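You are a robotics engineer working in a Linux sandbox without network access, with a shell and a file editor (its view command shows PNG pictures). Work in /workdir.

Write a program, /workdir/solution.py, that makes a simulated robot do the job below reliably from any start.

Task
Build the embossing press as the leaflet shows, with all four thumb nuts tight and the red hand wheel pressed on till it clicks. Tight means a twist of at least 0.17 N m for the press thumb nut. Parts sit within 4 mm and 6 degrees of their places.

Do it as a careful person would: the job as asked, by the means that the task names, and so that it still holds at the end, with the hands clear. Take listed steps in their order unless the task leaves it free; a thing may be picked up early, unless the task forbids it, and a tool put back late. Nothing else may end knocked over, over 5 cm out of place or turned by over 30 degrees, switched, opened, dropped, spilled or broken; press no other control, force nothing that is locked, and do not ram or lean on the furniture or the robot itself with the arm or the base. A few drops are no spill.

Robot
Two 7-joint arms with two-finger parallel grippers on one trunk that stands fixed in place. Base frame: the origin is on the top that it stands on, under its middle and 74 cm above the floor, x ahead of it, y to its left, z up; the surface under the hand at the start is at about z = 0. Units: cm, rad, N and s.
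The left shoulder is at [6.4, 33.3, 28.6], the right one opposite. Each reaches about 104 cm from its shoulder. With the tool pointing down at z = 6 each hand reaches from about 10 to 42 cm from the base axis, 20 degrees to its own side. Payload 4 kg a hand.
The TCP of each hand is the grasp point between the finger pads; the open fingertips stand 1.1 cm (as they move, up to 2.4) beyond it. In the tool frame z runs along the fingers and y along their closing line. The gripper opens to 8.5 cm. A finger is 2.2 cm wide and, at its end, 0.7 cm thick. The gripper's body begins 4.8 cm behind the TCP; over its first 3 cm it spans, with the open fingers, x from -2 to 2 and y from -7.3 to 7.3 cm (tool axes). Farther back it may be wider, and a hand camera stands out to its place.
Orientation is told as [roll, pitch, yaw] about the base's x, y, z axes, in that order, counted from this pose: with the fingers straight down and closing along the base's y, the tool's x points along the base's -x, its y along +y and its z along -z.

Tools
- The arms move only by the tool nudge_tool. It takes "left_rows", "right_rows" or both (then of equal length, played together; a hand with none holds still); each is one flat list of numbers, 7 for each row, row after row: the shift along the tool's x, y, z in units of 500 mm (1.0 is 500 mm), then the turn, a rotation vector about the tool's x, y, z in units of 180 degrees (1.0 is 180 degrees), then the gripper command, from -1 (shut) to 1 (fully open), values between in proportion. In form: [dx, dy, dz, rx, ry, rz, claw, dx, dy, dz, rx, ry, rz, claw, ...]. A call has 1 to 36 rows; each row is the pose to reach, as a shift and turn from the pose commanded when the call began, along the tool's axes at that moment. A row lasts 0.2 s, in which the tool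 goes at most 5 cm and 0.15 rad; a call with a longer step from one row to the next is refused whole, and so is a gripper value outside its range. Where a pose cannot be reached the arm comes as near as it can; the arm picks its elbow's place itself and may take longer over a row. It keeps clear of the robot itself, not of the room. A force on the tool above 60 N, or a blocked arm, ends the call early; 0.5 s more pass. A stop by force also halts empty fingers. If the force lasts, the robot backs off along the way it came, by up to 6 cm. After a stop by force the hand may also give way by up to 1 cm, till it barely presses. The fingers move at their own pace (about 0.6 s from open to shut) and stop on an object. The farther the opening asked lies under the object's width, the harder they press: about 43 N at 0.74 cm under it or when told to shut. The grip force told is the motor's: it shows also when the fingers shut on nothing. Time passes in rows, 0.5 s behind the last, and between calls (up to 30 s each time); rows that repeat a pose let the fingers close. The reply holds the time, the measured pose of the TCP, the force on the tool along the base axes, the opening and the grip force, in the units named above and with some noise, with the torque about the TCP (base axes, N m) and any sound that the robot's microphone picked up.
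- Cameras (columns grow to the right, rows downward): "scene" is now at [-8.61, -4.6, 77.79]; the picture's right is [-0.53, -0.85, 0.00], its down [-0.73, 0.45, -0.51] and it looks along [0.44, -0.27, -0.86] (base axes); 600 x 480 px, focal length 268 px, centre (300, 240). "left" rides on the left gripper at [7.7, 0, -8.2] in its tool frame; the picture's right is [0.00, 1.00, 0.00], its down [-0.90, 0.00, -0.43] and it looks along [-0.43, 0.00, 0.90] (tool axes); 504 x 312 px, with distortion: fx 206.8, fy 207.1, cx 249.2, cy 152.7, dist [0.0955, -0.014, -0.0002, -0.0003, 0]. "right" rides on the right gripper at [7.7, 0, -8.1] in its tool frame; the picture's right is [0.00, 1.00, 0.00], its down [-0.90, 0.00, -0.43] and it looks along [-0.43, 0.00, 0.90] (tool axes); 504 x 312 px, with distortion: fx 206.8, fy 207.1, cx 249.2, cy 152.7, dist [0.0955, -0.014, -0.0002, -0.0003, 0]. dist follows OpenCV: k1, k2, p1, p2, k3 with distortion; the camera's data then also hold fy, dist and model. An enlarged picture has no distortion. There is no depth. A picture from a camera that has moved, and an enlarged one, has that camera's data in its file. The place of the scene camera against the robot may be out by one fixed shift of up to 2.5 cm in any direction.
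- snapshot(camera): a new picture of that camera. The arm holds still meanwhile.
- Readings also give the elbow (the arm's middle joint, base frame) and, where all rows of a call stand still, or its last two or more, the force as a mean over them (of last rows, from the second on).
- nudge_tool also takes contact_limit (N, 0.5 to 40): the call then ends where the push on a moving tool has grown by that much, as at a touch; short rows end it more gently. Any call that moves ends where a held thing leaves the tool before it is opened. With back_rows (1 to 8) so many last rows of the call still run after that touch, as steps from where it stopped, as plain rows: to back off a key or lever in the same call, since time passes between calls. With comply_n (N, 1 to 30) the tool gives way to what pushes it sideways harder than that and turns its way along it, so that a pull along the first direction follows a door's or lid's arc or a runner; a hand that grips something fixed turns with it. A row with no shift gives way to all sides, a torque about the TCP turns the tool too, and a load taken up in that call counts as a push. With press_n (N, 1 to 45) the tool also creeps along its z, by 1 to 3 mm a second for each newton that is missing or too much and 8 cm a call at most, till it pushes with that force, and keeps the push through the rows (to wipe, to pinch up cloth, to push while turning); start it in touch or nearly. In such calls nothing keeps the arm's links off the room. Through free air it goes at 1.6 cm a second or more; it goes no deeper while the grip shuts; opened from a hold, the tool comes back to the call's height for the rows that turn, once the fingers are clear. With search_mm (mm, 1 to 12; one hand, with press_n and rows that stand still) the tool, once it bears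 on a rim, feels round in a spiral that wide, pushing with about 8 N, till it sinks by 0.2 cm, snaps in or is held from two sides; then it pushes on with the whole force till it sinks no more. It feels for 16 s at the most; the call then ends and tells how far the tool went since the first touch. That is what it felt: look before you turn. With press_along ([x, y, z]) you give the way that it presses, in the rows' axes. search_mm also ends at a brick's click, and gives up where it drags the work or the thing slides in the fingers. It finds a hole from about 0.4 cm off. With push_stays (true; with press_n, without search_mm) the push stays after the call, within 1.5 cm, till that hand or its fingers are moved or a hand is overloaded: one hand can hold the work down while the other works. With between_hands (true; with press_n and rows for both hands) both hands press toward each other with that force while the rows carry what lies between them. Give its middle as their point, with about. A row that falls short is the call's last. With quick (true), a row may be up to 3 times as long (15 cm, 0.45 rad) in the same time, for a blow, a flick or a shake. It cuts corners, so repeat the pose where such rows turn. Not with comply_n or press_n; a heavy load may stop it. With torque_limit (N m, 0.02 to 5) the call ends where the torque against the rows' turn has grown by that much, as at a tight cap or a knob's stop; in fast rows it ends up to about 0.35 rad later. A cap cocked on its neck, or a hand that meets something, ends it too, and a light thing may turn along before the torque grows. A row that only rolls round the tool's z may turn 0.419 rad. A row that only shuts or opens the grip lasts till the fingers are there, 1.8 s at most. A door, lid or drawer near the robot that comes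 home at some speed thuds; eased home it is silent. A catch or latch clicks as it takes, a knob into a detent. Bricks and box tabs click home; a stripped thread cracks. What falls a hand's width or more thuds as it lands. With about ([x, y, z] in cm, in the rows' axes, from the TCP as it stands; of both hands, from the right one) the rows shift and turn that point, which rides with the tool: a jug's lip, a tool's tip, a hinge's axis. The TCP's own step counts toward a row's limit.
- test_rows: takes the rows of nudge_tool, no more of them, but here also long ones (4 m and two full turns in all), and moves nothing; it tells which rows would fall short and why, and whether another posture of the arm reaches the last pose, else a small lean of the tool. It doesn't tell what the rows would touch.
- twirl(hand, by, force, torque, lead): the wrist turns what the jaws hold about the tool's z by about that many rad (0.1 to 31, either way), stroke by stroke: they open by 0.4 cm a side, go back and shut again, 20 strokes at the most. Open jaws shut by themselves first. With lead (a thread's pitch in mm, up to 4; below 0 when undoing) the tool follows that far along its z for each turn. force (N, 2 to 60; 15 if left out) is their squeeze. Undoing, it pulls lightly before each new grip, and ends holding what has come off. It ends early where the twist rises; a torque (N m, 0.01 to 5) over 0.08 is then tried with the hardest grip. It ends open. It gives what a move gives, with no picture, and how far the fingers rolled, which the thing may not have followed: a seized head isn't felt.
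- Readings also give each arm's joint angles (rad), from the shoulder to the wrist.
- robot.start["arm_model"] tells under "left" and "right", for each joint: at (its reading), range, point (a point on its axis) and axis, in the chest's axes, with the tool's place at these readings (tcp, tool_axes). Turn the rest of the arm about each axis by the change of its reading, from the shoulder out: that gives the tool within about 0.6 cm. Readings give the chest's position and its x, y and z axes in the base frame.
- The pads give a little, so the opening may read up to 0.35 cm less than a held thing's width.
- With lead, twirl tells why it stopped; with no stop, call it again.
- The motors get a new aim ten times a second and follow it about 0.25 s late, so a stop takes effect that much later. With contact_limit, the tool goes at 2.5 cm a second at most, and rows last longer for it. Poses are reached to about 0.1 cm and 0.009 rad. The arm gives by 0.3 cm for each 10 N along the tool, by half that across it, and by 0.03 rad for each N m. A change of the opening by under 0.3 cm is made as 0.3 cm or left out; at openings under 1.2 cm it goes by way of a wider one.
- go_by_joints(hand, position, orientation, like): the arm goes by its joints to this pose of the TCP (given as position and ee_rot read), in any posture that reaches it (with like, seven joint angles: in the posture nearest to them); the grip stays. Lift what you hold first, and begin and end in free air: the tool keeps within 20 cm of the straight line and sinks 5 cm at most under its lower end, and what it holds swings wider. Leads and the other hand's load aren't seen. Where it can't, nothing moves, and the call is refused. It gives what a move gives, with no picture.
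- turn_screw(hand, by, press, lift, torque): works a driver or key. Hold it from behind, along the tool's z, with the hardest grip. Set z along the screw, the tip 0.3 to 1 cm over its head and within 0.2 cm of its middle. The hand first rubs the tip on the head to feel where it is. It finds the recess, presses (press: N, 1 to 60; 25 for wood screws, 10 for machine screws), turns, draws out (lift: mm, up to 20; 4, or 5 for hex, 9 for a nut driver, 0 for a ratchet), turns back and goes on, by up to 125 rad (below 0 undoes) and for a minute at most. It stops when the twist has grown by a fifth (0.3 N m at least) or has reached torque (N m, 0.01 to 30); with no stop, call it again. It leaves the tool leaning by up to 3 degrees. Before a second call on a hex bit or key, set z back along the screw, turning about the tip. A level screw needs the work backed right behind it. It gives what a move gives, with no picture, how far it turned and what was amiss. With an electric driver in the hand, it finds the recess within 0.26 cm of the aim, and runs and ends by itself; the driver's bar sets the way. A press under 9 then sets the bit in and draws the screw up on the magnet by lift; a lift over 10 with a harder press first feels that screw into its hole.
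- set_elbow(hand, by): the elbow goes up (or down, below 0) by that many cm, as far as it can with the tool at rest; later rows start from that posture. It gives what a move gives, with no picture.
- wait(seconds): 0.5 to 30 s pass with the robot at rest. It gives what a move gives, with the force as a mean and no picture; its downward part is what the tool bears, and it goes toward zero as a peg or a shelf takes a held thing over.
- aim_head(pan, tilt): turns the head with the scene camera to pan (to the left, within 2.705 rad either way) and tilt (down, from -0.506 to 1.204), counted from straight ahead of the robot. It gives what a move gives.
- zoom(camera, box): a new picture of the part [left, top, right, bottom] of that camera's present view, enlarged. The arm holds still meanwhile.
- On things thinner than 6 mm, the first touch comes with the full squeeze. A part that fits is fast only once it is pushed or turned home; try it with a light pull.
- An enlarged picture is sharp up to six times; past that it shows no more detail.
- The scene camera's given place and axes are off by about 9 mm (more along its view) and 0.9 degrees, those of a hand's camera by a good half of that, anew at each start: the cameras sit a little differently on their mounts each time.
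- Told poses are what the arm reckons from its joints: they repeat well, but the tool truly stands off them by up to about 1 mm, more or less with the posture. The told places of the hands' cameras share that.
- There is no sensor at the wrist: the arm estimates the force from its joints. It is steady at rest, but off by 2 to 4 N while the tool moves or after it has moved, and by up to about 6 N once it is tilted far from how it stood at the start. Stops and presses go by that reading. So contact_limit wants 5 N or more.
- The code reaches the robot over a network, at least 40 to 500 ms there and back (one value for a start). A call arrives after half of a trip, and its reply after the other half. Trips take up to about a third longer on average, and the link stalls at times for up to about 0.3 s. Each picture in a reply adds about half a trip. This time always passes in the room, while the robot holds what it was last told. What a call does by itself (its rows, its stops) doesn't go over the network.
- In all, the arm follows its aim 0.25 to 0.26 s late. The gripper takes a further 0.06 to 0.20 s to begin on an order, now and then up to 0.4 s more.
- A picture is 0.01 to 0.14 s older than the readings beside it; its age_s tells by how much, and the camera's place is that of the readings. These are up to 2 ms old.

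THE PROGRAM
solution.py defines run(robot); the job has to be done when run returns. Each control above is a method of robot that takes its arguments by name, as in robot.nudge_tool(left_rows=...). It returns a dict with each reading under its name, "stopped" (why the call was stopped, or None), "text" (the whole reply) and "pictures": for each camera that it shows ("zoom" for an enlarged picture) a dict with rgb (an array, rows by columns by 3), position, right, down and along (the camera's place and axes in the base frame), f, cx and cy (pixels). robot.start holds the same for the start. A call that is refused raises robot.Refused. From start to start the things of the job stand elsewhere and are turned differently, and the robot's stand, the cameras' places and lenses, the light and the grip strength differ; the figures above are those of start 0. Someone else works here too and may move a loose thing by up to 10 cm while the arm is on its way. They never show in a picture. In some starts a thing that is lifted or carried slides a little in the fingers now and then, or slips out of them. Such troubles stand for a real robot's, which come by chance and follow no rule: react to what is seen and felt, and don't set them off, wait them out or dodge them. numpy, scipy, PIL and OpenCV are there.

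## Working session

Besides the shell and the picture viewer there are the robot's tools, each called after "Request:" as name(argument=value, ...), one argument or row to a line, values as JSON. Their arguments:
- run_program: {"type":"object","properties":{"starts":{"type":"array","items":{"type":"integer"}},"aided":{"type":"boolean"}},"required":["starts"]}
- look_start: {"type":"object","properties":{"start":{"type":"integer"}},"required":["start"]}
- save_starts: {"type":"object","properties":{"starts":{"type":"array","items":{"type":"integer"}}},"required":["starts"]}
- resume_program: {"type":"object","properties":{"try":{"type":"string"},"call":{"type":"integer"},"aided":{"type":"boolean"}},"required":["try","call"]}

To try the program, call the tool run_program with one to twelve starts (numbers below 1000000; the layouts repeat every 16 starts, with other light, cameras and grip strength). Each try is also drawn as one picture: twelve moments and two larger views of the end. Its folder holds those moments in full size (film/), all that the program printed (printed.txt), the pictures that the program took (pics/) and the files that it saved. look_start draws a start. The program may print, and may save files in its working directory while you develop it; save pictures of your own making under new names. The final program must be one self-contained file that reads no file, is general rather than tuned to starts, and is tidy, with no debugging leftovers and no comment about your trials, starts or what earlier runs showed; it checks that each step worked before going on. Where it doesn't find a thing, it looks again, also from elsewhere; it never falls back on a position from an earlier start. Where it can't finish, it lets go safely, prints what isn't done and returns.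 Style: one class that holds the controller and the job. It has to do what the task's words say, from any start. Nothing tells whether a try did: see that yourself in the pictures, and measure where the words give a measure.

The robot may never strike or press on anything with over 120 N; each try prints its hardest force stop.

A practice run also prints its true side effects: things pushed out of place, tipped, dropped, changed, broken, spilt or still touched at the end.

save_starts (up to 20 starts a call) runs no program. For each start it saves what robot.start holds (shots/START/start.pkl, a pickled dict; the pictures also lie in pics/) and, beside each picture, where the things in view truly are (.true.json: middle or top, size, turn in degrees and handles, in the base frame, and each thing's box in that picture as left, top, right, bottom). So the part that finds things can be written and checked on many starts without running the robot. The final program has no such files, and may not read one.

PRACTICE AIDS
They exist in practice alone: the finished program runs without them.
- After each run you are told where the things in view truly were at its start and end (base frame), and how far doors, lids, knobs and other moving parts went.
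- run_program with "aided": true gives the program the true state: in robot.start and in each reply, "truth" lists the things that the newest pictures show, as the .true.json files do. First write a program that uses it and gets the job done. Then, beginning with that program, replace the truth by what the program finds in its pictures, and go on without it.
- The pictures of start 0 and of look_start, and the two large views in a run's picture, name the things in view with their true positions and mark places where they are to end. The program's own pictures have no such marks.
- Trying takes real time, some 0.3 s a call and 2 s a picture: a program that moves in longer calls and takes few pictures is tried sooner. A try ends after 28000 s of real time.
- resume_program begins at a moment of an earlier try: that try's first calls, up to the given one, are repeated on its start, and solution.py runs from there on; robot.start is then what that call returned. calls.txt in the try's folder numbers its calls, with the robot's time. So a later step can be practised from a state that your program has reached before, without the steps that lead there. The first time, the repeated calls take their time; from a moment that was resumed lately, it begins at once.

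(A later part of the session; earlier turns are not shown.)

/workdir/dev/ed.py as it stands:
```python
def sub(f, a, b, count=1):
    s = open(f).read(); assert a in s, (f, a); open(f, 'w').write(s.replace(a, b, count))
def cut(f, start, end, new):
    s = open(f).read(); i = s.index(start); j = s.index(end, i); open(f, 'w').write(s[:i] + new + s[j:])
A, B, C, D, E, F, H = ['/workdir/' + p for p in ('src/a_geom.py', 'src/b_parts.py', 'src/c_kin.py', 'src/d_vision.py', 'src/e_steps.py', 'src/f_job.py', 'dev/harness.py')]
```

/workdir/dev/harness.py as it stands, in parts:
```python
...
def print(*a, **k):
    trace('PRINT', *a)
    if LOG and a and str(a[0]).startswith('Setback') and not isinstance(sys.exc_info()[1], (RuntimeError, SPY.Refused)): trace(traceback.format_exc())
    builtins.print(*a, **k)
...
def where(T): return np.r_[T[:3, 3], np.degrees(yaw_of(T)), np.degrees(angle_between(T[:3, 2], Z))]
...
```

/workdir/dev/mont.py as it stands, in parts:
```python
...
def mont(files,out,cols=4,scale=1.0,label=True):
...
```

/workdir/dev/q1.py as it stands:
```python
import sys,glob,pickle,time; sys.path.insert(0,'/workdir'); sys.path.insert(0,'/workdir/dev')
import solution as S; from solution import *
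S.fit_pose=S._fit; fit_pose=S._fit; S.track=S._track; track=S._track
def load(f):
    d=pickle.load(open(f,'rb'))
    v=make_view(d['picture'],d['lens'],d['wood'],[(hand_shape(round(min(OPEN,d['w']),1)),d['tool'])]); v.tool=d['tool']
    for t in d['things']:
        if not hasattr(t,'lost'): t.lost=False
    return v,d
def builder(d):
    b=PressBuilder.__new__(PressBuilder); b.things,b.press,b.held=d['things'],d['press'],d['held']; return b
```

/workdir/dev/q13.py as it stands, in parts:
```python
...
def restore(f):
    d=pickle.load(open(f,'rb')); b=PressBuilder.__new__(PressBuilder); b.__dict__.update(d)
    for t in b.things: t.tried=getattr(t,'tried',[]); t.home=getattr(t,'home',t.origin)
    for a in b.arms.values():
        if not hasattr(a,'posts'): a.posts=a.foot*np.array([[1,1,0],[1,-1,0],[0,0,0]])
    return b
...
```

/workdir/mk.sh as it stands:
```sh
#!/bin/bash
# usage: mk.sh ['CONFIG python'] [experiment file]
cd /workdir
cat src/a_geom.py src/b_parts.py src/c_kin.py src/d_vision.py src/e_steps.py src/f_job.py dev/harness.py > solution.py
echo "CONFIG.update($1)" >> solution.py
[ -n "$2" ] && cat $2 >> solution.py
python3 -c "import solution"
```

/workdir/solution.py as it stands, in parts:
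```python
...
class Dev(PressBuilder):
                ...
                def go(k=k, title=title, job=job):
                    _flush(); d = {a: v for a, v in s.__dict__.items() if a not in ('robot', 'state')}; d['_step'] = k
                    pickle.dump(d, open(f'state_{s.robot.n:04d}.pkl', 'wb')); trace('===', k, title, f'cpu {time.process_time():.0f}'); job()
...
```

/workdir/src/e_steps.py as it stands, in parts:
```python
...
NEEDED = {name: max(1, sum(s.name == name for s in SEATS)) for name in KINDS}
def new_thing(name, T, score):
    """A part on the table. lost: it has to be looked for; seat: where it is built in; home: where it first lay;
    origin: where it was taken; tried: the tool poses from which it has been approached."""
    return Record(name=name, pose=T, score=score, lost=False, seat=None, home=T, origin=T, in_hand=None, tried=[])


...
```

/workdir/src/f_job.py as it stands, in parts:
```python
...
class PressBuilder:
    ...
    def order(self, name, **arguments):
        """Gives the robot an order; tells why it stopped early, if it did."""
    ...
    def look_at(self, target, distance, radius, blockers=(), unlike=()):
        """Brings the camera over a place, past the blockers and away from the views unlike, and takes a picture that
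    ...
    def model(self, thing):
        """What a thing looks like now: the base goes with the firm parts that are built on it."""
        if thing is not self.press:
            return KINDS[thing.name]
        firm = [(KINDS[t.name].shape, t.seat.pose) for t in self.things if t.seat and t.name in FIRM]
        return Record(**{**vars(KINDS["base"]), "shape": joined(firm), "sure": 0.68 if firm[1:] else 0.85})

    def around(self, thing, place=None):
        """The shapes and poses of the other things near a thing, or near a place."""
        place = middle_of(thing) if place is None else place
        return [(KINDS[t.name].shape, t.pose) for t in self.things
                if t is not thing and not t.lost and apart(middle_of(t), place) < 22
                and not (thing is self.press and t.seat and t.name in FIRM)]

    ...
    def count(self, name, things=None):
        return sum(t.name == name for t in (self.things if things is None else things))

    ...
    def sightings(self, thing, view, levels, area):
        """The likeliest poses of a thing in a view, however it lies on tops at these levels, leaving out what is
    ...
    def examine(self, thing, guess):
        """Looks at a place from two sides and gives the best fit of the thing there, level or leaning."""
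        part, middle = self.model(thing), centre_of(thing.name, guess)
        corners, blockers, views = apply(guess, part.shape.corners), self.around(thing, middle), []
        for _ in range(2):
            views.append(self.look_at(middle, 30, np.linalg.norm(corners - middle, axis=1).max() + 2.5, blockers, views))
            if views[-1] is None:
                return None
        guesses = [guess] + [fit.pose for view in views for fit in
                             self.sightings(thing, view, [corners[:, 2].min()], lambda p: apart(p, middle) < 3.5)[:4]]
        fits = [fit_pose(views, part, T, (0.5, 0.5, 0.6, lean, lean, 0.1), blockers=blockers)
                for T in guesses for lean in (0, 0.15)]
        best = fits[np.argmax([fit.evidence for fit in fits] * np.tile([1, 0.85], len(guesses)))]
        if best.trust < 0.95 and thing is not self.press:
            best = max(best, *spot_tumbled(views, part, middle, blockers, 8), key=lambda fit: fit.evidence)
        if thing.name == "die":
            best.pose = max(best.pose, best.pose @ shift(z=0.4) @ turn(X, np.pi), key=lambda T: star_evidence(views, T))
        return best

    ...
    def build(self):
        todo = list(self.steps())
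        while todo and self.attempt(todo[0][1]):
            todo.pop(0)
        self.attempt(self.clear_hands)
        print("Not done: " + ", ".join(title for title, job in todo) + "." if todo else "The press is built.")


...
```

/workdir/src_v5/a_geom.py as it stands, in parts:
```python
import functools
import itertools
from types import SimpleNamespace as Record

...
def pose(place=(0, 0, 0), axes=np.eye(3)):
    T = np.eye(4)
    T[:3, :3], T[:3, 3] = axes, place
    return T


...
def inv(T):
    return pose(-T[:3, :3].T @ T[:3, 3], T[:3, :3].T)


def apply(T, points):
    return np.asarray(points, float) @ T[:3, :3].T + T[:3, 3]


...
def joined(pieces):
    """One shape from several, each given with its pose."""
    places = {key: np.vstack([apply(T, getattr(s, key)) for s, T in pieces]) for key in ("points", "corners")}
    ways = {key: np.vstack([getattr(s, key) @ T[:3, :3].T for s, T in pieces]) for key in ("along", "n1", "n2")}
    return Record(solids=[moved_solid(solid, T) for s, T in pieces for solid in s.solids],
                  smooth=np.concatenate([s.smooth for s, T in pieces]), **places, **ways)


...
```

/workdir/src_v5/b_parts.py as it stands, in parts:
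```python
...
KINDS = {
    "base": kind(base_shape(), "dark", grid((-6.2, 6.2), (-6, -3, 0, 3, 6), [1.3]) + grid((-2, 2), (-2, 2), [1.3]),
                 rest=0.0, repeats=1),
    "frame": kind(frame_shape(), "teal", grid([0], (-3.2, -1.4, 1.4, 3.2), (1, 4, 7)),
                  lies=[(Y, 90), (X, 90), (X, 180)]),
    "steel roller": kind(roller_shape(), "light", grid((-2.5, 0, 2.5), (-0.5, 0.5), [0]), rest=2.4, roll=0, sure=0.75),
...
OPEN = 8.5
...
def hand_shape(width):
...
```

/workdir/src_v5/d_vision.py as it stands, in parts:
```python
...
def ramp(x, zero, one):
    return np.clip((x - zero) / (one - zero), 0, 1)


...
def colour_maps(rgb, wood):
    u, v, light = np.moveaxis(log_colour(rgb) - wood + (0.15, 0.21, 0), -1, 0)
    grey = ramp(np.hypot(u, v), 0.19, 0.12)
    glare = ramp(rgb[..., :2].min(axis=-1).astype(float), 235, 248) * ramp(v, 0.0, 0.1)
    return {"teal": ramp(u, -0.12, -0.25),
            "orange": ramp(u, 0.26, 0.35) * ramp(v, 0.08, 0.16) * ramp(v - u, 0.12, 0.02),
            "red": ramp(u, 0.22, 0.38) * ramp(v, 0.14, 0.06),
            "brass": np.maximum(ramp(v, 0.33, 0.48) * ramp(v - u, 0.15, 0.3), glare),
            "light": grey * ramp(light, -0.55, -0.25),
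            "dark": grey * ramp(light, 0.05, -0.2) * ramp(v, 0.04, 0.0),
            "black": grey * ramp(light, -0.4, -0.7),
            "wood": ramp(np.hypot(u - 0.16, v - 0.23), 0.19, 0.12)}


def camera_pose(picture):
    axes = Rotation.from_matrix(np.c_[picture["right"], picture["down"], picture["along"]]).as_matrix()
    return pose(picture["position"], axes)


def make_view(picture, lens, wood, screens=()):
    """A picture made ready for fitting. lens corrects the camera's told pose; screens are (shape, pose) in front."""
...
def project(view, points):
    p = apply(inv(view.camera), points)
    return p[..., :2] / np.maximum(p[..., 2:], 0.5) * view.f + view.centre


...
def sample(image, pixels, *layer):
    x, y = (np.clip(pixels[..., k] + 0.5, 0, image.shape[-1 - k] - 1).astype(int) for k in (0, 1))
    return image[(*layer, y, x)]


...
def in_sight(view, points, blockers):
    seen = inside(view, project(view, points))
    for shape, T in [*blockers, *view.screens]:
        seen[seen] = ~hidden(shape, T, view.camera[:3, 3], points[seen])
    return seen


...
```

```bash
cd /workdir && ls runs/035_start94/pics | grep png | tr '\n' ' ' | cut -c1-3000; sed -n 420,480p runs/035_start94/calls.txt | cut -c1-80 | head -30; cat runs/035_start94/pics/194_zoom.json; cat dev/mont.py
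```

```text
000_left.png 000_right.png 000_scene.png 008_zoom.png 012_zoom.png 016_zoom.png 020_zoom.png 024_zoom.png 028_zoom.png 032_zoom.png 035_zoom.png 039_zoom.png 043_zoom.png 047_zoom.png 051_zoom.png 055_zoom.png 059_zoom.png 063_zoom.png 069_zoom.png 082_zoom.png 087_zoom.png 1000_zoom.png 1003_zoom.png 1006_zoom.png 1009_zoom.png 1012_zoom.png 1015_zoom.png 1018_zoom.png 101_zoom.png 1021_zoom.png 1024_zoom.png 1027_zoom.png 1030_zoom.png 1033_zoom.png 1038_zoom.png 1042_zoom.png 1045_zoom.png 1048_zoom.png 1051_zoom.png 1054_zoom.png 1057_zoom.png 1060_zoom.png 1063_zoom.png 1066_zoom.png 1069_zoom.png 106_zoom.png 1072_zoom.png 1075_zoom.png 1079_zoom.png 1083_zoom.png 1086_zoom.png 1089_zoom.png 1092_zoom.png 1096_zoom.png 1099_zoom.png 109_zoom.png 1102_zoom.png 1105_zoom.png 1108_zoom.png 1111_zoom.png 1114_zoom.png 113_zoom.png 116_zoom.png 120_zoom.png 123_zoom.png 127_zoom.png 137_zoom.png 145_zoom.png 153_zoom.png 158_zoom.png 168_zoom.png 175_zoom.png 182_zoom.png 190_zoom.png 194_zoom.png 204_zoom.png 208_zoom.png 217_zoom.png 222_zoom.png 233_zoom.png 237_zoom.png 245_zoom.png 249_zoom.png 259_zoom.png 263_zoom.png 271_zoom.png 275_zoom.png 286_zoom.png 290_zoom.png 297_zoom.png 302_zoom.png 305_zoom.png 319_zoom.png 322_zoom.png 332_zoom.png 336_zoom.png 344_zoom.png 349_zoom.png 361_zoom.png 364_zoom.png 368_zoom.png 371_zoom.png 374_zoom.png 379_zoom.png 388_zoom.png 392_zoom.png 400_zoom.png 405_zoom.png 414_zoom.png 423_zoom.png 427_zoom.png 436_zoom.png 443_zoom.png 448_zoom.png 462_zoom.png 466_zoom.png 476_zoom.png 487_zoom.png 491_zoom.png 495_zoom.png 499_zoom.png 502_zoom.png 505_zoom.png 508_zoom.png 511_zoom.png 514_zoom.png 517_zoom.png 520_zoom.png 524_zoom.png 527_zoom.png 530_zoom.png 534_zoom.png 538_zoom.png 541_zoom.png 544_zoom.png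 547_zoom.png 550_zoom.png 553_zoom.png 557_zoom.png 560_zoom.png 563_zoom.png 566_zoom.png 569_zoom.png 572_zoom.png 576_zoom.png 580_zoom.png 583_zoom.png 586_zoom.png 589_zoom.png 593_zoom.png 596_zoom.png 599_zoom.png 602_zoom.png 605_zoom.png 608_zoom.png 611_zoom.png 614_zoom.png 618_zoom.png 622_zoom.png 625_zoom.png 629_zoom.png 632_zoom.png 635_zoom.png 638_zoom.png 641_zoom.png 644_zoom.png 647_zoom.png 650_zoom.png 653_zoom.png 656_zoom.png 660_zoom.png 665_zoom.png 668_zoom.png 671_zoom.png 674_zoom.png 677_zoom.png 680_zoom.png 683_zoom.png 686_zoom.png 689_zoom.png 692_zoom.png 695_zoom.png 698_zoom.png 703_zoom.png 707_zoom.png 710_zoom.png 713_zoom.png 716_zoom.png 719_zoom.png 722_zoom.png 725_zoom.png 728_zoom.png 731_zoom.png 734_zoom.png 737_zoom.png 740_zoom.png 745_zoom.png 749_zoom.png 752_zoom.png 755_zoom.png 758_zoom.png 761_zoom.png 764_zoom.png 767_zoom.png 770_zoom.png 773_zoom.png 776_zoom.png 779_zoom.png 782_zoom.png 787_zoom.png 791_zoom.png 794_zoom.png 797_zoom.png 800_zoom.png 803_zoom.png 806_zoom.png 809_zoom.png 812_zoom.png 815_zoom.png 818_zoom.png 821_zoom.png 824_zoom.png 828_zoom.png 833_zoom.png 836_zoom.png 839_zoom.png 842_zoom.png 845_zoom.p
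420 1091.1 s nudge_tool
421 1092.5 s nudge_tool
422 1094.3 s nudge_tool
423 1100.5 s nudge_tool
424 1100.8 s zoom
425 1102.6 s nudge_tool
426 1104.2 s nudge_tool
427 1110.3 s nudge_tool
428 1113.3 s nudge_tool
429 1114.5 s nudge_tool
430 1115.7 s nudge_tool
431 1117.2 s nudge_tool
432 1119.2 s nudge_tool
433 1123.0 s go_by_joints
434 1124.2 s nudge_tool
435 1124.4 s zoom
436 1125.9 s nudge_tool
437 1131.9 s go_by_joints
438 1133.1 s nudge_tool
439 1133.4 s zoom
440 1135.9 s nudge_tool
441 1138.3 s go_by_joints
442 1139.5 s nudge_tool
443 1139.9 s zoom
444 1144.6 s go_by_joints
445 1145.8 s nudge_tool
446 1146.0 s zoom
447 1155.9 s go_by_joints
448 1157.1 s nudge_tool
449 1157.4 s zoom
{"position": [35.1, -65.6, 21.15], "right": [-0.9879, -0.1548, 0.0052], "down": [-0.1378, 0.8942, 0.4258], "along": [-0.0706, 0.42, -0.9048], "f": 446.5, "cx": 250.2, "cy": 198.2, "age_s": 0.042}import sys,cv2,numpy as np
def mont(files,out,cols=4,scale=1.0,label=True):
    ims=[cv2.imread(f) if isinstance(f,str) else f for f in files]
    ims=[cv2.resize(i,None,fx=scale,fy=scale,interpolation=cv2.INTER_CUBIC if scale>1 else cv2.INTER_AREA) for i in ims]
    h=max(i.shape[0] for i in ims);w=max(i.shape[1] for i in ims)
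    rows=(len(ims)+cols-1)//cols
    M=np.zeros((rows*h,cols*w,3),np.uint8)
    for k,i in enumerate(ims):
        i=i.copy()
        if label and isinstance(files[k],str): cv2.putText(i,files[k][-34:],(3,12),0,0.4,(0,255,255),1)
        M[k//cols*h:k//cols*h+i.shape[0],k%cols*w:k%cols*w+i.shape[1]]=i
    cv2.imwrite(out,M)
if __name__=='__main__':
    mont(sys.argv[4:],sys.argv[1],int(sys.argv[2]),float(sys.argv[3]))
```

```bash
cd /workdir && cat > dev/q20.py <<'EOF'
from q13 import *
import json
def view_of(run,n,b):
    d=json.load(open(f'/workdir/runs/{run}/pics/{n:03d}_zoom.json')); d={k:(np.array(v) if isinstance(v,list) else v) for k,v in d.items()}
    d['rgb']=cv2.imread(f'/workdir/runs/{run}/pics/{n:03d}_zoom.png')[...,::-1].copy()
    return make_view(d,b.lens,b.wood,[(hand_shape(OPEN),camera_pose(d)@inv(b.optics.mount))])
if __name__=='__main__':
    run='035_start94'
    b=restore(f'/workdir/runs/{run}/state_0411.pkl')
    true=restore(f'/workdir/runs/{run}/state_0375.pkl').press.pose
    print(where(true))
    ims=[]
    for n in (495,499,502,505):
        v=view_of(run,n,b)
        part=b.model(b.press)
        core=apply(true,part.core)
        print(n, sample(v.colours['dark'],project(v,core)).round(1), in_sight(v,core,[(part.shape,true)]).astype(int))
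        im=v.rgb[...,::-1].copy()
        for u in project(v,core): cv2.circle(im,tuple(u.astype(int)),2,(255,0,255),-1)
        ims.append(im); ims.append(cv2.cvtColor((v.colours['dark']*255).astype(np.uint8),cv2.COLOR_GRAY2BGR))
    mont(ims,'m.png',2,1.0)
EOF
cd dev && python3 q20.py
```

```text
[ 35.67 -27.83   0.   -81.36   0.  ]
495 [0.  0.  0.  0.7 0.5 1.  1.  1.  1.  1.  0.2 0.  0.  0. ] [0 0 0 1 1 1 1 1 1 1 0 1 0 1]
499 [0. 0. 0. 0. 0. 1. 1. 1. 1. 1. 0. 0. 0. 0.] [0 0 0 0 1 1 1 1 1 1 0 0 0 0]
502 [0.  0.  0.  0.  0.7 0.7 0.  0.  0.  1.  0.  0.  0.  0. ] [1 0 0 0 1 1 0 0 0 1 0 0 0 0]
505 [0.  0.  0.  0.  0.  1.  0.9 1.  0.9 0.7 0.  0.  0.  0. ] [1 0 0 0 0 1 1 1 1 1 1 0 0 0]
```

View /workdir/dev/m.png

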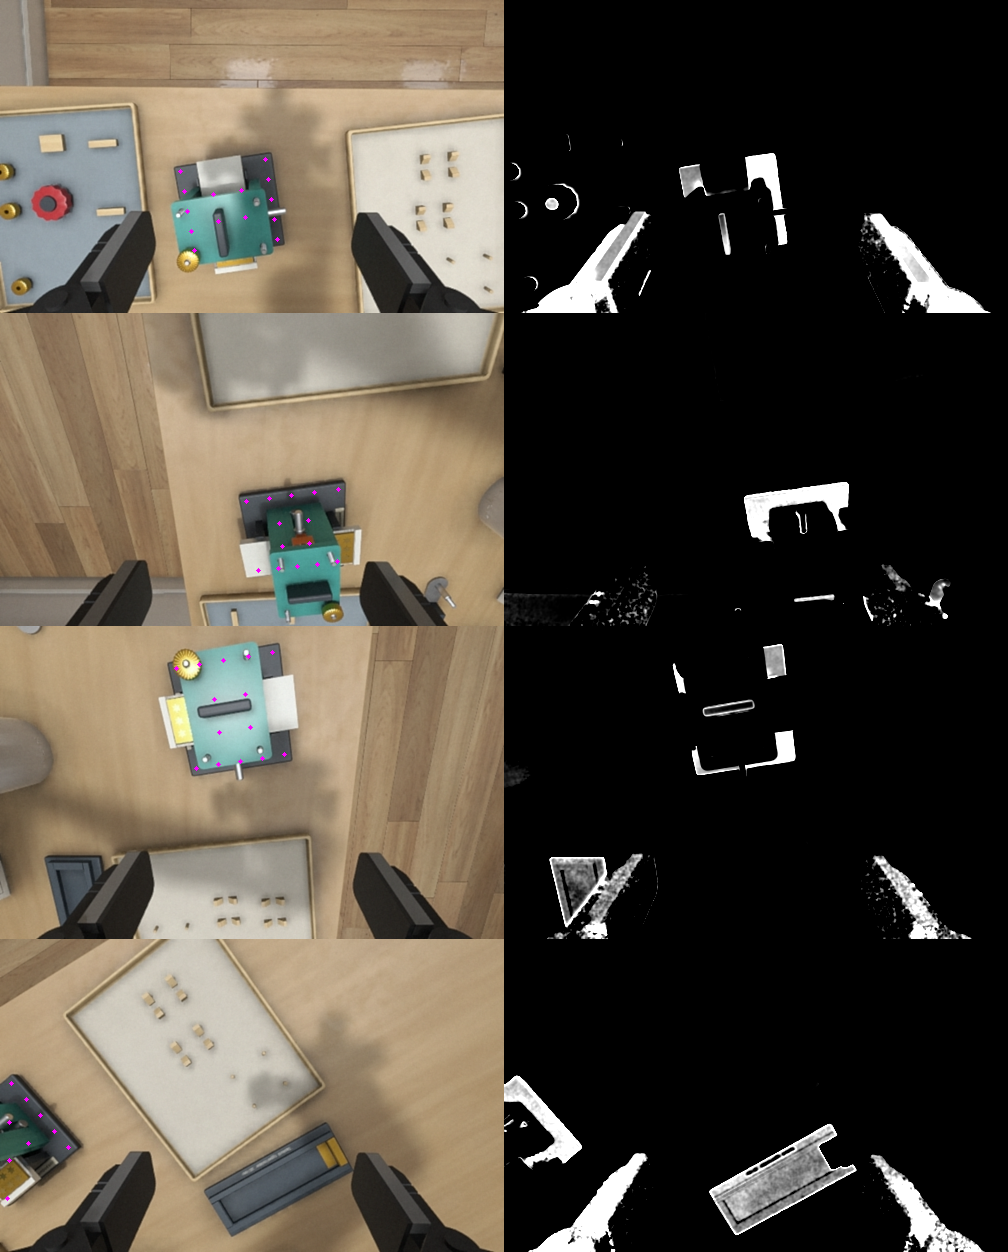

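```bash
cd /workdir && cat > dev/p11.py <<'EOF'
from ed import *
sub(D, """    return {"teal": ramp(u, -0.12, -0.25),
""", """    teal, dark = ramp(u, -0.12, -0.25), grey * ramp(light, 0.05, -0.2) * ramp(v, 0.04, 0.0)
    return {"teal": teal, "dark": dark, "dark or teal": np.maximum(dark, teal),
""")
sub(D, """            "dark": grey * ramp(light, 0.05, -0.2) * ramp(v, 0.04, 0.0),
""", "")
sub(F, """        return Record(**{**vars(KINDS["base"]), "shape": joined(firm), "sure": 0.68 if firm[1:] else 0.85})
""", """        built = {"shape": joined(firm), "colour": "dark or teal", "sure": 0.72} if firm[1:] else {}
        return Record(**vars(KINDS["base"]) | built)
""")
EOF
PYTHONPATH=dev python3 dev/p11.py && ./mk.sh "keep=True" && cat > dev/q21.py <<'EOF'
from q20 import *
run='035_start94'
b=restore(f'/workdir/runs/{run}/state_0411.pkl')
true=restore(f'/workdir/runs/{run}/state_0375.pkl').press.pose
print(where(true))
for n in (495,499,502,505,508,511):
    v=view_of(run,n,b); t0=time.time()
    print(n,[(where(f.pose),round(f.score,2),round(f.trust,2)) for f in b.sightings(b.press,v,[0.4],b.in_work_area)],round(time.time()-t0,1))
EOF
cd dev && python3 q21.py
```

```text
[ 35.67 -27.83   0.   -81.36   0.  ]
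495 [(array([ 35.78, -27.81,   0.4 , -81.07,   0.  ]), np.float64(0.85), np.float64(0.97)), (array([ 35.78, -27.81,   0.4 ,  98.97,   0.  ]), np.float64(0.81), np.float64(0.92))] 0.7
499 [(array([ 35.72, -28.  ,   0.4 , -80.96,   0.  ]), np.float64(0.85), np.float64(0.92)), (array([ 35.8 , -28.02,   0.4 ,  97.82,   0.  ]), np.float64(0.82), np.float64(0.88))] 0.6
502 [(array([ 35.69, -27.81,   0.4 , -81.15,   0.  ]), np.float64(0.69), np.float64(0.86)), (array([ 35.69, -27.81,   0.4 ,  98.83,   0.  ]), np.float64(0.66), np.float64(0.82))] 0.7
505 [(array([ 35.6 , -28.13,   0.4 , -81.22,   0.  ]), np.float64(0.82), np.float64(0.95)), (array([ 35.59, -28.14,   0.4 ,  98.77,   0.  ]), np.float64(0.81), np.float64(0.94))] 0.5
508 [(array([ 35.54, -27.62,   0.4 , -81.05,   0.  ]), np.float64(1.0), np.float64(1.01)), (array([ 35.55, -27.62,   0.4 ,  99.04,   0.  ]), np.float64(0.98), np.float64(0.99))] 0.7
511 [(array([ 10.01, -59.13,   0.4 , -90.15,   0.  ]), np.float64(0.21), np.float64(0.31))] 0.3
```

```bash
cd /workdir && ./mk.sh "keep=True,no_twirl=True,more=0,resume=['/workdir/runs/035_start94/state_0411.pkl','/workdir/runs/035_start95/state_0248.pkl','/workdir/runs/035_start93/state_0218.pkl','/workdir/runs/035_start92/state_0282.pkl']" && for s in 92 93 94 95; do grep FAKE runs/035_start$s/log.txt; done
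```

```text
 282  590.6 FAKE MOVE 12 [ 33.24 -34.76  0.  -92.79  0. ]
 218  463.2 FAKE MOVE 10 [ 41.67 -37.77  0.  -90.43  0. ]
 411 1069.4 FAKE MOVE 14 [ 41.9 -30.96  0.  -66.72  0. ]
 248  561.6 FAKE MOVE 10 [ 42.65 -29.31  0.  -73.62  0. ]
```

Request:
resume_program(
  try="035_start95",
  call=248,
)

```text
start 95: the program ran to its end; ended at 783 s after 90 calls; force stops 0; side effects: none; picture: runs/036_start95/film.png
truly, at the start (base frame, cm): embossing press base middle [32.1, -32.0, 6.3], turned -154.0 degrees; teal side frame middle [24.7, -66.9, 5.0], turned 91.0 degrees; orange pressure block middle [22.1, -53.9, 1.7], turned 91.0 degrees; teal side frame middle [24.7, -61.4, 5.0], turned 91.0 degrees; orange pressure block middle [27.6, -53.8, 1.7], turned 91.0 degrees; steel roller middle [34.1, -59.2, 2.4], turned 106.0 degrees; black drive roller middle [41.6, -59.0, 2.4], turned -99.0 degrees; white press bed middle [37.3, -12.3, 1.9], turned 95.0 degrees; brass star die middle [42.1, -4.6, 1.6], turned 95.0 degrees; teal top plate middle [23.0, -10.3, 2.1], turned 95.0 degrees; press thumb nut middle [20.5, 0.8, 1.3], turned 95.0 degrees; press thumb nut middle [26.3, 1.3, 1.3], turned 95.0 degrees; press thumb nut middle [32.0, 1.9, 1.3], turned 95.0 degrees; press thumb nut middle [37.8, 2.4, 1.3], turned 95.0 degrees; red hand wheel middle [33.5, -4.6, 1.7], turned 95.0 degrees; press bed tray middle [32.2, -6.0, 0.8], turned 95.0 degrees
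truly, at the end (base frame, cm): embossing press base middle [37.0, -30.7, 6.3], turned -80.0 degrees; teal side frame middle [37.6, -34.8, 5.8], turned 100.0 degrees; orange pressure block middle [22.1, -53.9, 1.7], turned 91.0 degrees; teal side frame middle [36.3, -26.7, 5.8], turned 100.0 degrees; orange pressure block middle [36.3, -26.6, 9.0], turned 100.0 degrees; steel roller middle [36.9, -30.7, 3.3], turned 9.0 degrees; black drive roller middle [37.2, -31.9, 7.3], turned -170.0 degrees; white press bed middle [37.0, -30.7, 5.3], turned -80.0 degrees; brass star die middle [31.9, -31.6, 5.5], turned 100.0 degrees; teal top plate middle [23.0, -10.3, 2.1], turned 95.0 degrees; press thumb nut middle [20.5, 0.8, 1.3], turned 95.0 degrees; press thumb nut middle [26.3, 1.3, 1.3], turned 95.0 degrees; press thumb nut middle [32.0, 1.9, 1.3], turned 95.0 degrees; press thumb nut middle [37.8, 2.4, 1.3], turned 95.0 degrees; red hand wheel middle [33.5, -4.6, 1.7], turned 95.0 degrees; press bed tray middle [32.2, -6.0, 0.8], turned 95.0 degrees
Setback: the jaws missed the block.
Setback: the block or the press was not seen.
The press is built.
```

Request:
resume_program(
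  try="035_start94",
  call=411,
)

```text
start 94: the program ran to its end; ended at 1219 s after 69 calls; force stops 0; side effects: none; picture: runs/037_start94/film.png
truly, at the start (base frame, cm): embossing press base middle [23.7, -31.1, 6.3], turned 165.0 degrees; teal side frame middle [25.9, -66.6, 5.0], turned 97.0 degrees; orange pressure block middle [21.9, -54.0, 1.7], turned 97.0 degrees; teal side frame middle [25.3, -61.1, 5.0], turned 97.0 degrees; orange pressure block middle [27.4, -53.3, 1.7], turned 97.0 degrees; steel roller middle [34.5, -58.0, 2.4], turned 112.0 degrees; black drive roller middle [41.9, -57.1, 2.4], turned -93.0 degrees; white press bed middle [39.8, -10.0, 1.9], turned 94.0 degrees; brass star die middle [44.7, -2.3, 1.6], turned 94.0 degrees; teal top plate middle [25.6, -7.7, 2.1], turned 94.0 degrees; press thumb nut middle [23.3, 3.5, 1.3], turned 94.0 degrees; press thumb nut middle [29.0, 3.9, 1.3], turned 94.0 degrees; press thumb nut middle [34.8, 4.3, 1.3], turned 94.0 degrees; press thumb nut middle [40.6, 4.7, 1.3], turned 94.0 degrees; red hand wheel middle [36.2, -2.2, 1.7], turned 94.0 degrees; press bed tray middle [34.8, -3.5, 0.8], turned 94.0 degrees
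truly, at the end (base frame, cm): embossing press base middle [35.7, -27.9, 6.3], turned -81.0 degrees; teal side frame middle [36.3, -31.9, 5.8], turned 99.0 degrees; teal side frame middle [35.0, -23.8, 5.8], turned 99.0 degrees; black drive roller middle [35.8, -29.0, 7.3], turned 9.0 degrees; white press bed middle [35.6, -27.9, 5.3], turned -81.0 degrees; brass star die middle [30.6, -28.7, 5.5], turned 99.0 degrees; teal top plate middle [35.7, -27.8, 11.7], turned 99.0 degrees; press thumb nut middle [23.3, 3.5, 1.3], turned 94.0 degrees; press thumb nut middle [32.5, -24.2, 11.6], turned 25.0 degrees; press thumb nut middle [34.8, 4.3, 1.3], turned 94.0 degrees; press thumb nut middle [38.9, -31.5, 12.2], turned 61.0 degrees; red hand wheel middle [36.2, -2.2, 1.7], turned 94.0 degrees; press roller tray middle [33.4, -58.2, 0.9], turned 97.0 degrees; press bed tray middle [34.8, -3.5, 0.8], turned 94.0 degrees; roller handle middle [11.0, -8.9, 2.5], turned 90.0 degrees
Setback: the nut or the press was not seen.
The press is built.
```

```bash
cd /workdir && cut -c1-190 runs/036_start95/log.txt; cut -c1-190 runs/037_start94/log.txt; sed -n '/FAKE/,+12p' runs/035_start95/log.txt | cut -c1-190
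```

```text
 248    0.0 === 10 fit the block cpu 1
 251  570.6   recheck block trust [0.9 0.39] score 0.90 [ 0.01 -0.04 -0. ]
 259  585.0 PRINT Setback: the jaws missed the block.
 260  587.0 === 10 fit the block cpu 2
 260  587.0 find block [ 27.63 -53.84  0.6  91.16  0. ]
 266  596.3   examine block [ 27.63 -53.84  0.6  91.16  0. ] -> [ 22.49 -54.44  1.86 91.07 34.42] trust 0.54 ev -8
 276  615.3   examine block [ 24.82 -61.18  0.4  90.65  0. ] -> [ 24.87 -61.14  0.57 90.06  0. ] trust 0.89 ev 354
 276  615.3 found block [ 24.87 -61.14  0.6  90.06  0. ]
 280  640.6   recheck block trust [0.91 0.4 ] score 0.91 [0.01 0.01 0. ]
 286  652.2 take block 2.07 (2.1) lean 11.80 radial 34.18
 289  660.0   track block trust 1.04 sup [0.89] [ 0.  0.02 -0.  0.  -0.  -0. ]
 289  660.0   track press trust 0.38 sup [0.21 0.21 0.3 ] [ 0.17 -2.11 0.04 0.  0.  -0.12]
 290  662.0 PRINT Setback: the block or the press was not seen.
 290  662.0 put down [ 24.86 -61.13  0.6  90.29  0. ]
 292  664.9 carry by joints
 299  684.2 find base [ 42.65 -29.31  0.  -73.62  0. ]
 306  699.7   examine base [ 42.65 -29.31  0.  -73.62  0. ] -> [ 37.  -30.71 -0.02 -80.42  0. ] trust 0.98 ev 2011
 306  699.7 found base [ 37.  -30.71  0.  -80.42  0. ]
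 306  699.7 === 10 fit the block cpu 30
 306  699.7 find block [ 24.89 -61.15  0.7  90.18  0.24]
 313  719.2   examine block [ 24.89 -61.15  0.7  90.18  0.24] -> [ 24.99 -61.31  0.66 91.17  3.43] trust 0.89 ev 374
 313  719.2 found block [ 24.99 -61.31  0.64 91.17  3.43]
 313  719.2   plan block 2.10 cost 6.01 hindrance 5
 313  719.2   plan block 2.10 cost 6.01 hindrance 5
 317  744.4   recheck block trust [0.83 0.32] score 0.83 [ 0.03 -0.  0.01]
 323  755.8 take block 2.13 (2.1) lean 3.73 radial 33.94
 326  763.6   track block trust 0.95 sup [0.81 0.81] [ 0.03 0.  0.  0.  -0.  -0. ]
 326  763.6   track press trust 1.15 sup [0.83 0.83] [-0.01 0.02 -0.  0.  0.  0. ]
 330  768.3   track block trust 0.98 sup [0.83 0.83] [ 0.02 0.  -0.  0.  0.  -0. ]
 330  768.3   track press trust 1.16 sup [0.84 0.84] [-0. -0. -0. 0. 0. -0.]
 334  777.6 lower block True 0 0.11
 337  780.3   track block trust 0.88 sup [0.75 0.75 0.82] [ 0.13 -0.02 0.32 -0.  0.01 -0. ]
 338  782.7 PRINT The press is built.
 338  782.7 end cpu 48 [ 37.01 -30.69  0.  -80.35  0. ]
 411    0.0 === 14 fit the nut cpu 2
 415 1081.2   recheck nut trust [0.93] score 0.93 [0.05 0.02 0. ]
 421 1092.6 take nut 2.24 (2.35) lean 0.11 radial 51.18
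 424 1100.7   track nut trust 1.16 sup [0.87 0.87] [ 0.11 -0.01 0.01 0.  0.  -0. ]
 424 1100.7   track press trust 0.21 sup [0.14 0.15 0.2 ] [ 0.19 -2.44 -0.11 0.  0.  -0.2 ]
 425 1103.0 PRINT Setback: the nut or the press was not seen.
 425 1103.0 put down [40.52 4.72 0.6  0.  0. ]
 427 1106.0 carry by joints
 434 1125.3 find base [ 41.9 -30.96  0.  -66.72  0. ]
 441 1139.9   examine base [ 41.9 -30.96  0.  -66.72  0. ] -> [ 35.64 -27.78 -0.03 98.89  0. ] trust 0.95 ev 1250
 441 1139.9 found base [ 35.64 -27.78  0.  -81.11  0. ]
 441 1139.9 === 14 fit the nut cpu 10
 441 1139.9 find nut [40.58 4.72 0.68 0.35 0.42]
 448 1158.6   examine nut [40.58 4.72 0.68 0.35 0.42] -> [40.47 4.82 0.59 0.13 0.42] trust 1.05 ev 386
 448 1158.6 found nut [ 40.47  4.82  0.61 -43.44  0.42]
 452 1173.2   recheck nut trust [0.94] score 0.91 [ 0.  -0.01 0. ]
 458 1184.4 take nut 2.24 (2.35) lean 0.59 radial 51.06
 461 1192.4   track nut trust 1.14 sup [0.85 0.85] [-0.02 -0.05 0.  -0.  -0.  0. ]
 461 1192.4   track press trust 1.10 sup [0.84 0.84] [-0.03 0.02 -0.02 -0.  -0.  -0. ]
 465 1200.1 lower nut True 0 0.58
 468 1202.6   track nut trust 0.87 sup [0.32 0.66 0.75] [-0.04 -0.04 0.57 -0.  -0.01 0. ]
 472 1207.6   track press trust 1.18 sup [0.85 0.85] [ 0.02 -0.01 -0.02 -0.  -0.  0. ]
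 479 1216.8   track nut trust 0.85 sup [0.31 0.65 0.74] [-0.03 -0.03 0.6 -0.  -0.  0. ]
 480 1219.0 PRINT The press is built.
 480 1219.0 end cpu 19 [ 35.65 -27.76  0.  -80.97  0. ]
 248  561.6 FAKE MOVE 10 [ 42.65 -29.31  0.  -73.62  0. ]
 248  561.6 === 10 fit the block cpu 57
 251  570.8   recheck block trust [0.9 0.38] score 0.90 [ 0.02 -0.08 0. ]
 259  585.1 PRINT Setback: the jaws missed the block.
 260  587.1 === 10 fit the block cpu 57
 260  587.1 find block [ 27.67 -53.84  0.6  91.27  0. ]
 266  596.4   examine block [ 27.67 -53.84  0.6  91.27  0. ] -> [ 22.62 -52.86  2.47 -88.18  1.74] trust 0.53 ev -23
 276  614.7   examine block [ 24.84 -61.23  0.4  91.08  0. ] -> [ 24.87 -61.11  0.61 90.15  0. ] trust 0.90 ev 371
 276  614.7 found block [ 24.87 -61.11  0.6  90.15  0. ]
 280  636.6   recheck block trust [0.89 0.4 ] score 0.89 [-0.02 0.03 0. ]
 286  648.0 take block 2.07 (2.1) lean 11.52 radial 34.15
 289  656.0   track block trust 1.03 sup [0.88] [-0.05 0.01 -0.  0.  -0.  -0. ]
 289  656.0   track press trust 0.30 sup [0.13 0.16 0.32] [ 0.37 -1.96 -0.06 -0.  -0.  -0.12]
```

```bash
cd /workdir && cp -r src src_v6 && cat src/a_geom.py src/b_parts.py src/c_kin.py src/d_vision.py src/e_steps.py src/f_job.py > /tmp/final.py && awk 'length>120{print FILENAME":"FNR": "length": "$0}' src/*.py; cat > dev/unused.py <<'EOF'
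import ast,sys,collections,re
src=open(sys.argv[1]).read(); tree=ast.parse(src)
words=collections.Counter(re.findall(r'[A-Za-z_]\w*',src))
for n in ast.walk(tree):
    if isinstance(n,(ast.FunctionDef,ast.ClassDef)) and words[n.name]<2: print('unused def',n.name)
    if isinstance(n,ast.Name) and isinstance(n.ctx,ast.Store) and words[n.id]<2: print('unused name',n.id,n.lineno)
    if isinstance(n,ast.alias) and words[n.asname or n.name]<2: print('unused import',n.name)
    if isinstance(n,ast.FunctionDef):
        st={m.id for m in ast.walk(n) if isinstance(m,ast.Name) and isinstance(m.ctx,ast.Store)}|{a.arg for a in n.args.args}
        ld={m.id for m in ast.walk(n) if isinstance(m,ast.Name) and isinstance(m.ctx,ast.Load)}
        if st-ld-{'_','self'}: print('unused local',n.name,st-ld-{'_','self'})
    if isinstance(n,ast.Attribute) and isinstance(n.ctx,ast.Store) and words[n.attr]<2: print('unused attr',n.attr)
    if isinstance(n,ast.keyword) and n.arg and words[n.arg]<2: print('kw once',n.arg,n.lineno)
print([n.name for n in ast.walk(tree) if isinstance(n,ast.ClassDef)])
EOF
python3 dev/unused.py /tmp/final.py; python3 -m pyflakes /tmp/final.py 2>&1 | head -3; python3 -m pycodestyle --version 2>&1 | head -1
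```

```text
src/f_job.py:19: 124:         chest = pose(self.state["chest position"], Rotation.from_matrix(np.transpose(self.state["chest axes"])).as_matrix())
src/f_job.py:292: 121:             views.append(self.look_at(middle, 30, np.linalg.norm(corners - middle, axis=1).max() + 2.5, blockers, views))
src/f_job.py:417: 121:         fit = track([view], KINDS[thing.name], thing.pose, (0.15, 0.15, 0.3, 0.02, 0.02, 0.02), None, self.around(thing))
src/f_job.py:798: 123:             self.things += [new_thing(name, pose(self.middle + 20 * Z), 0) for _ in range(NEEDED[name] - self.count(name))]
unused def __init__
unused local build {'job'}
kw once loss 766
kw once x_scale 766
kw once press_along 1009
kw once borderMode 606
kw once orientation 1039
kw once initial 1169
kw once search_mm 1520
kw once rcond 842
['PressBuilder']
python3.13: No module named pyflakes
python3.13: No module named pycodestyle
```

```bash
cd /workdir && cat > dev/p12.py <<'EOF'
from ed import *
sub(A, """import functools
import itertools
""", '''"""Builds the embossing press from its kit.

One arm does the work and looks with its hand camera. It finds the parts by fitting models of their edges to enlarged
pictures, sets the base where both hands can reach it, and builds the parts in, in the leaflet's order. Each held part
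is measured against the press before it goes in, and is looked at again once it is let go. The other arm only backs
the press while the hand wheel is pushed on. Units: cm, rad, N and N m.
"""
import functools
import itertools
''')
sub(F, """        chest = pose(self.state["chest position"], Rotation.from_matrix(np.transpose(self.state["chest axes"])).as_matrix())
""", """        chest_axes = Rotation.from_matrix(np.transpose(self.state["chest axes"])).as_matrix()
        chest = pose(self.state["chest position"], chest_axes)
""")
sub(F, """        for _ in range(2):
            views.append(self.look_at(middle, 30, np.linalg.norm(corners - middle, axis=1).max() + 2.5, blockers, views))
""", """        radius = np.linalg.norm(corners - middle, axis=1).max() + 2.5
        for _ in range(2):
            views.append(self.look_at(middle, 30, radius, blockers, views))
""")
sub(F, """(0.15, 0.15, 0.3, 0.02, 0.02, 0.02), None, self.around(thing))
""", """(0.15, 0.15, 0.3, 0.02, 0.02, 0.02),
                    blockers=self.around(thing))
""")
sub(F, """            self.things += [new_thing(name, pose(self.middle + 20 * Z), 0) for _ in range(NEEDED[name] - self.count(name))]
""", """            missing = NEEDED[name] - self.count(name)
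            self.things += [new_thing(name, pose(self.middle + 20 * Z), 0) for _ in range(missing)]
""")
sub(F, """for title, job in todo) + "." if""", """for title, _ in todo) + "." if""")
EOF
PYTHONPATH=dev python3 dev/p12.py && cat > fin.sh <<'EOF'
#!/bin/bash
cd /workdir
cat src/a_geom.py src/b_parts.py src/c_kin.py src/d_vision.py src/e_steps.py src/f_job.py > solution.py
python3 -c "import solution" && awk 'length>120{print FNR": "length}' solution.py; python3 dev/unused.py solution.py | grep -v "kw once"; wc solution.py; md5sum solution.py
EOF
chmod +x fin.sh && ./fin.sh && grep -n "open(\|print(\|trace\|import " solution.py; python3 - <<'EOF'
import re
s=open('/workdir/solution.py').read()
print('4+ newlines',[s[:m.start()].count('\n') for m in re.finditer(r'\n{4,}',s)], 'trailing ws', len(re.findall(r'[ \t]+\n',s)))
L=s.split('\n')
print([i+1 for i,l in enumerate(L) if l.startswith(('def ','class ','@')) and not (L[i-1].startswith('@') or (L[i-1]=='' and (L[i-2]=='' or L[i-2].startswith('#'))))])
EOF
```

```text
unused def __init__
['PressBuilder']
 1803 11260 92197 solution.py
213d13c7d3e7b5839f7b5b9dae0526e3  solution.py
8:import functools
9:import itertools
10:from types import SimpleNamespace as Record
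12:import cv2
13:import numpy as np
14:from scipy.optimize import least_squares
15:from scipy.spatial import ConvexHull, KDTree
16:from scipy.spatial.transform import Rotation
1781:                print(f"Setback: {setback}.")
1799:        print("Not done: " + ", ".join(title for title, _ in todo) + "." if todo else "The press is built.")
4+ newlines [] trailing ws 0
[]
```

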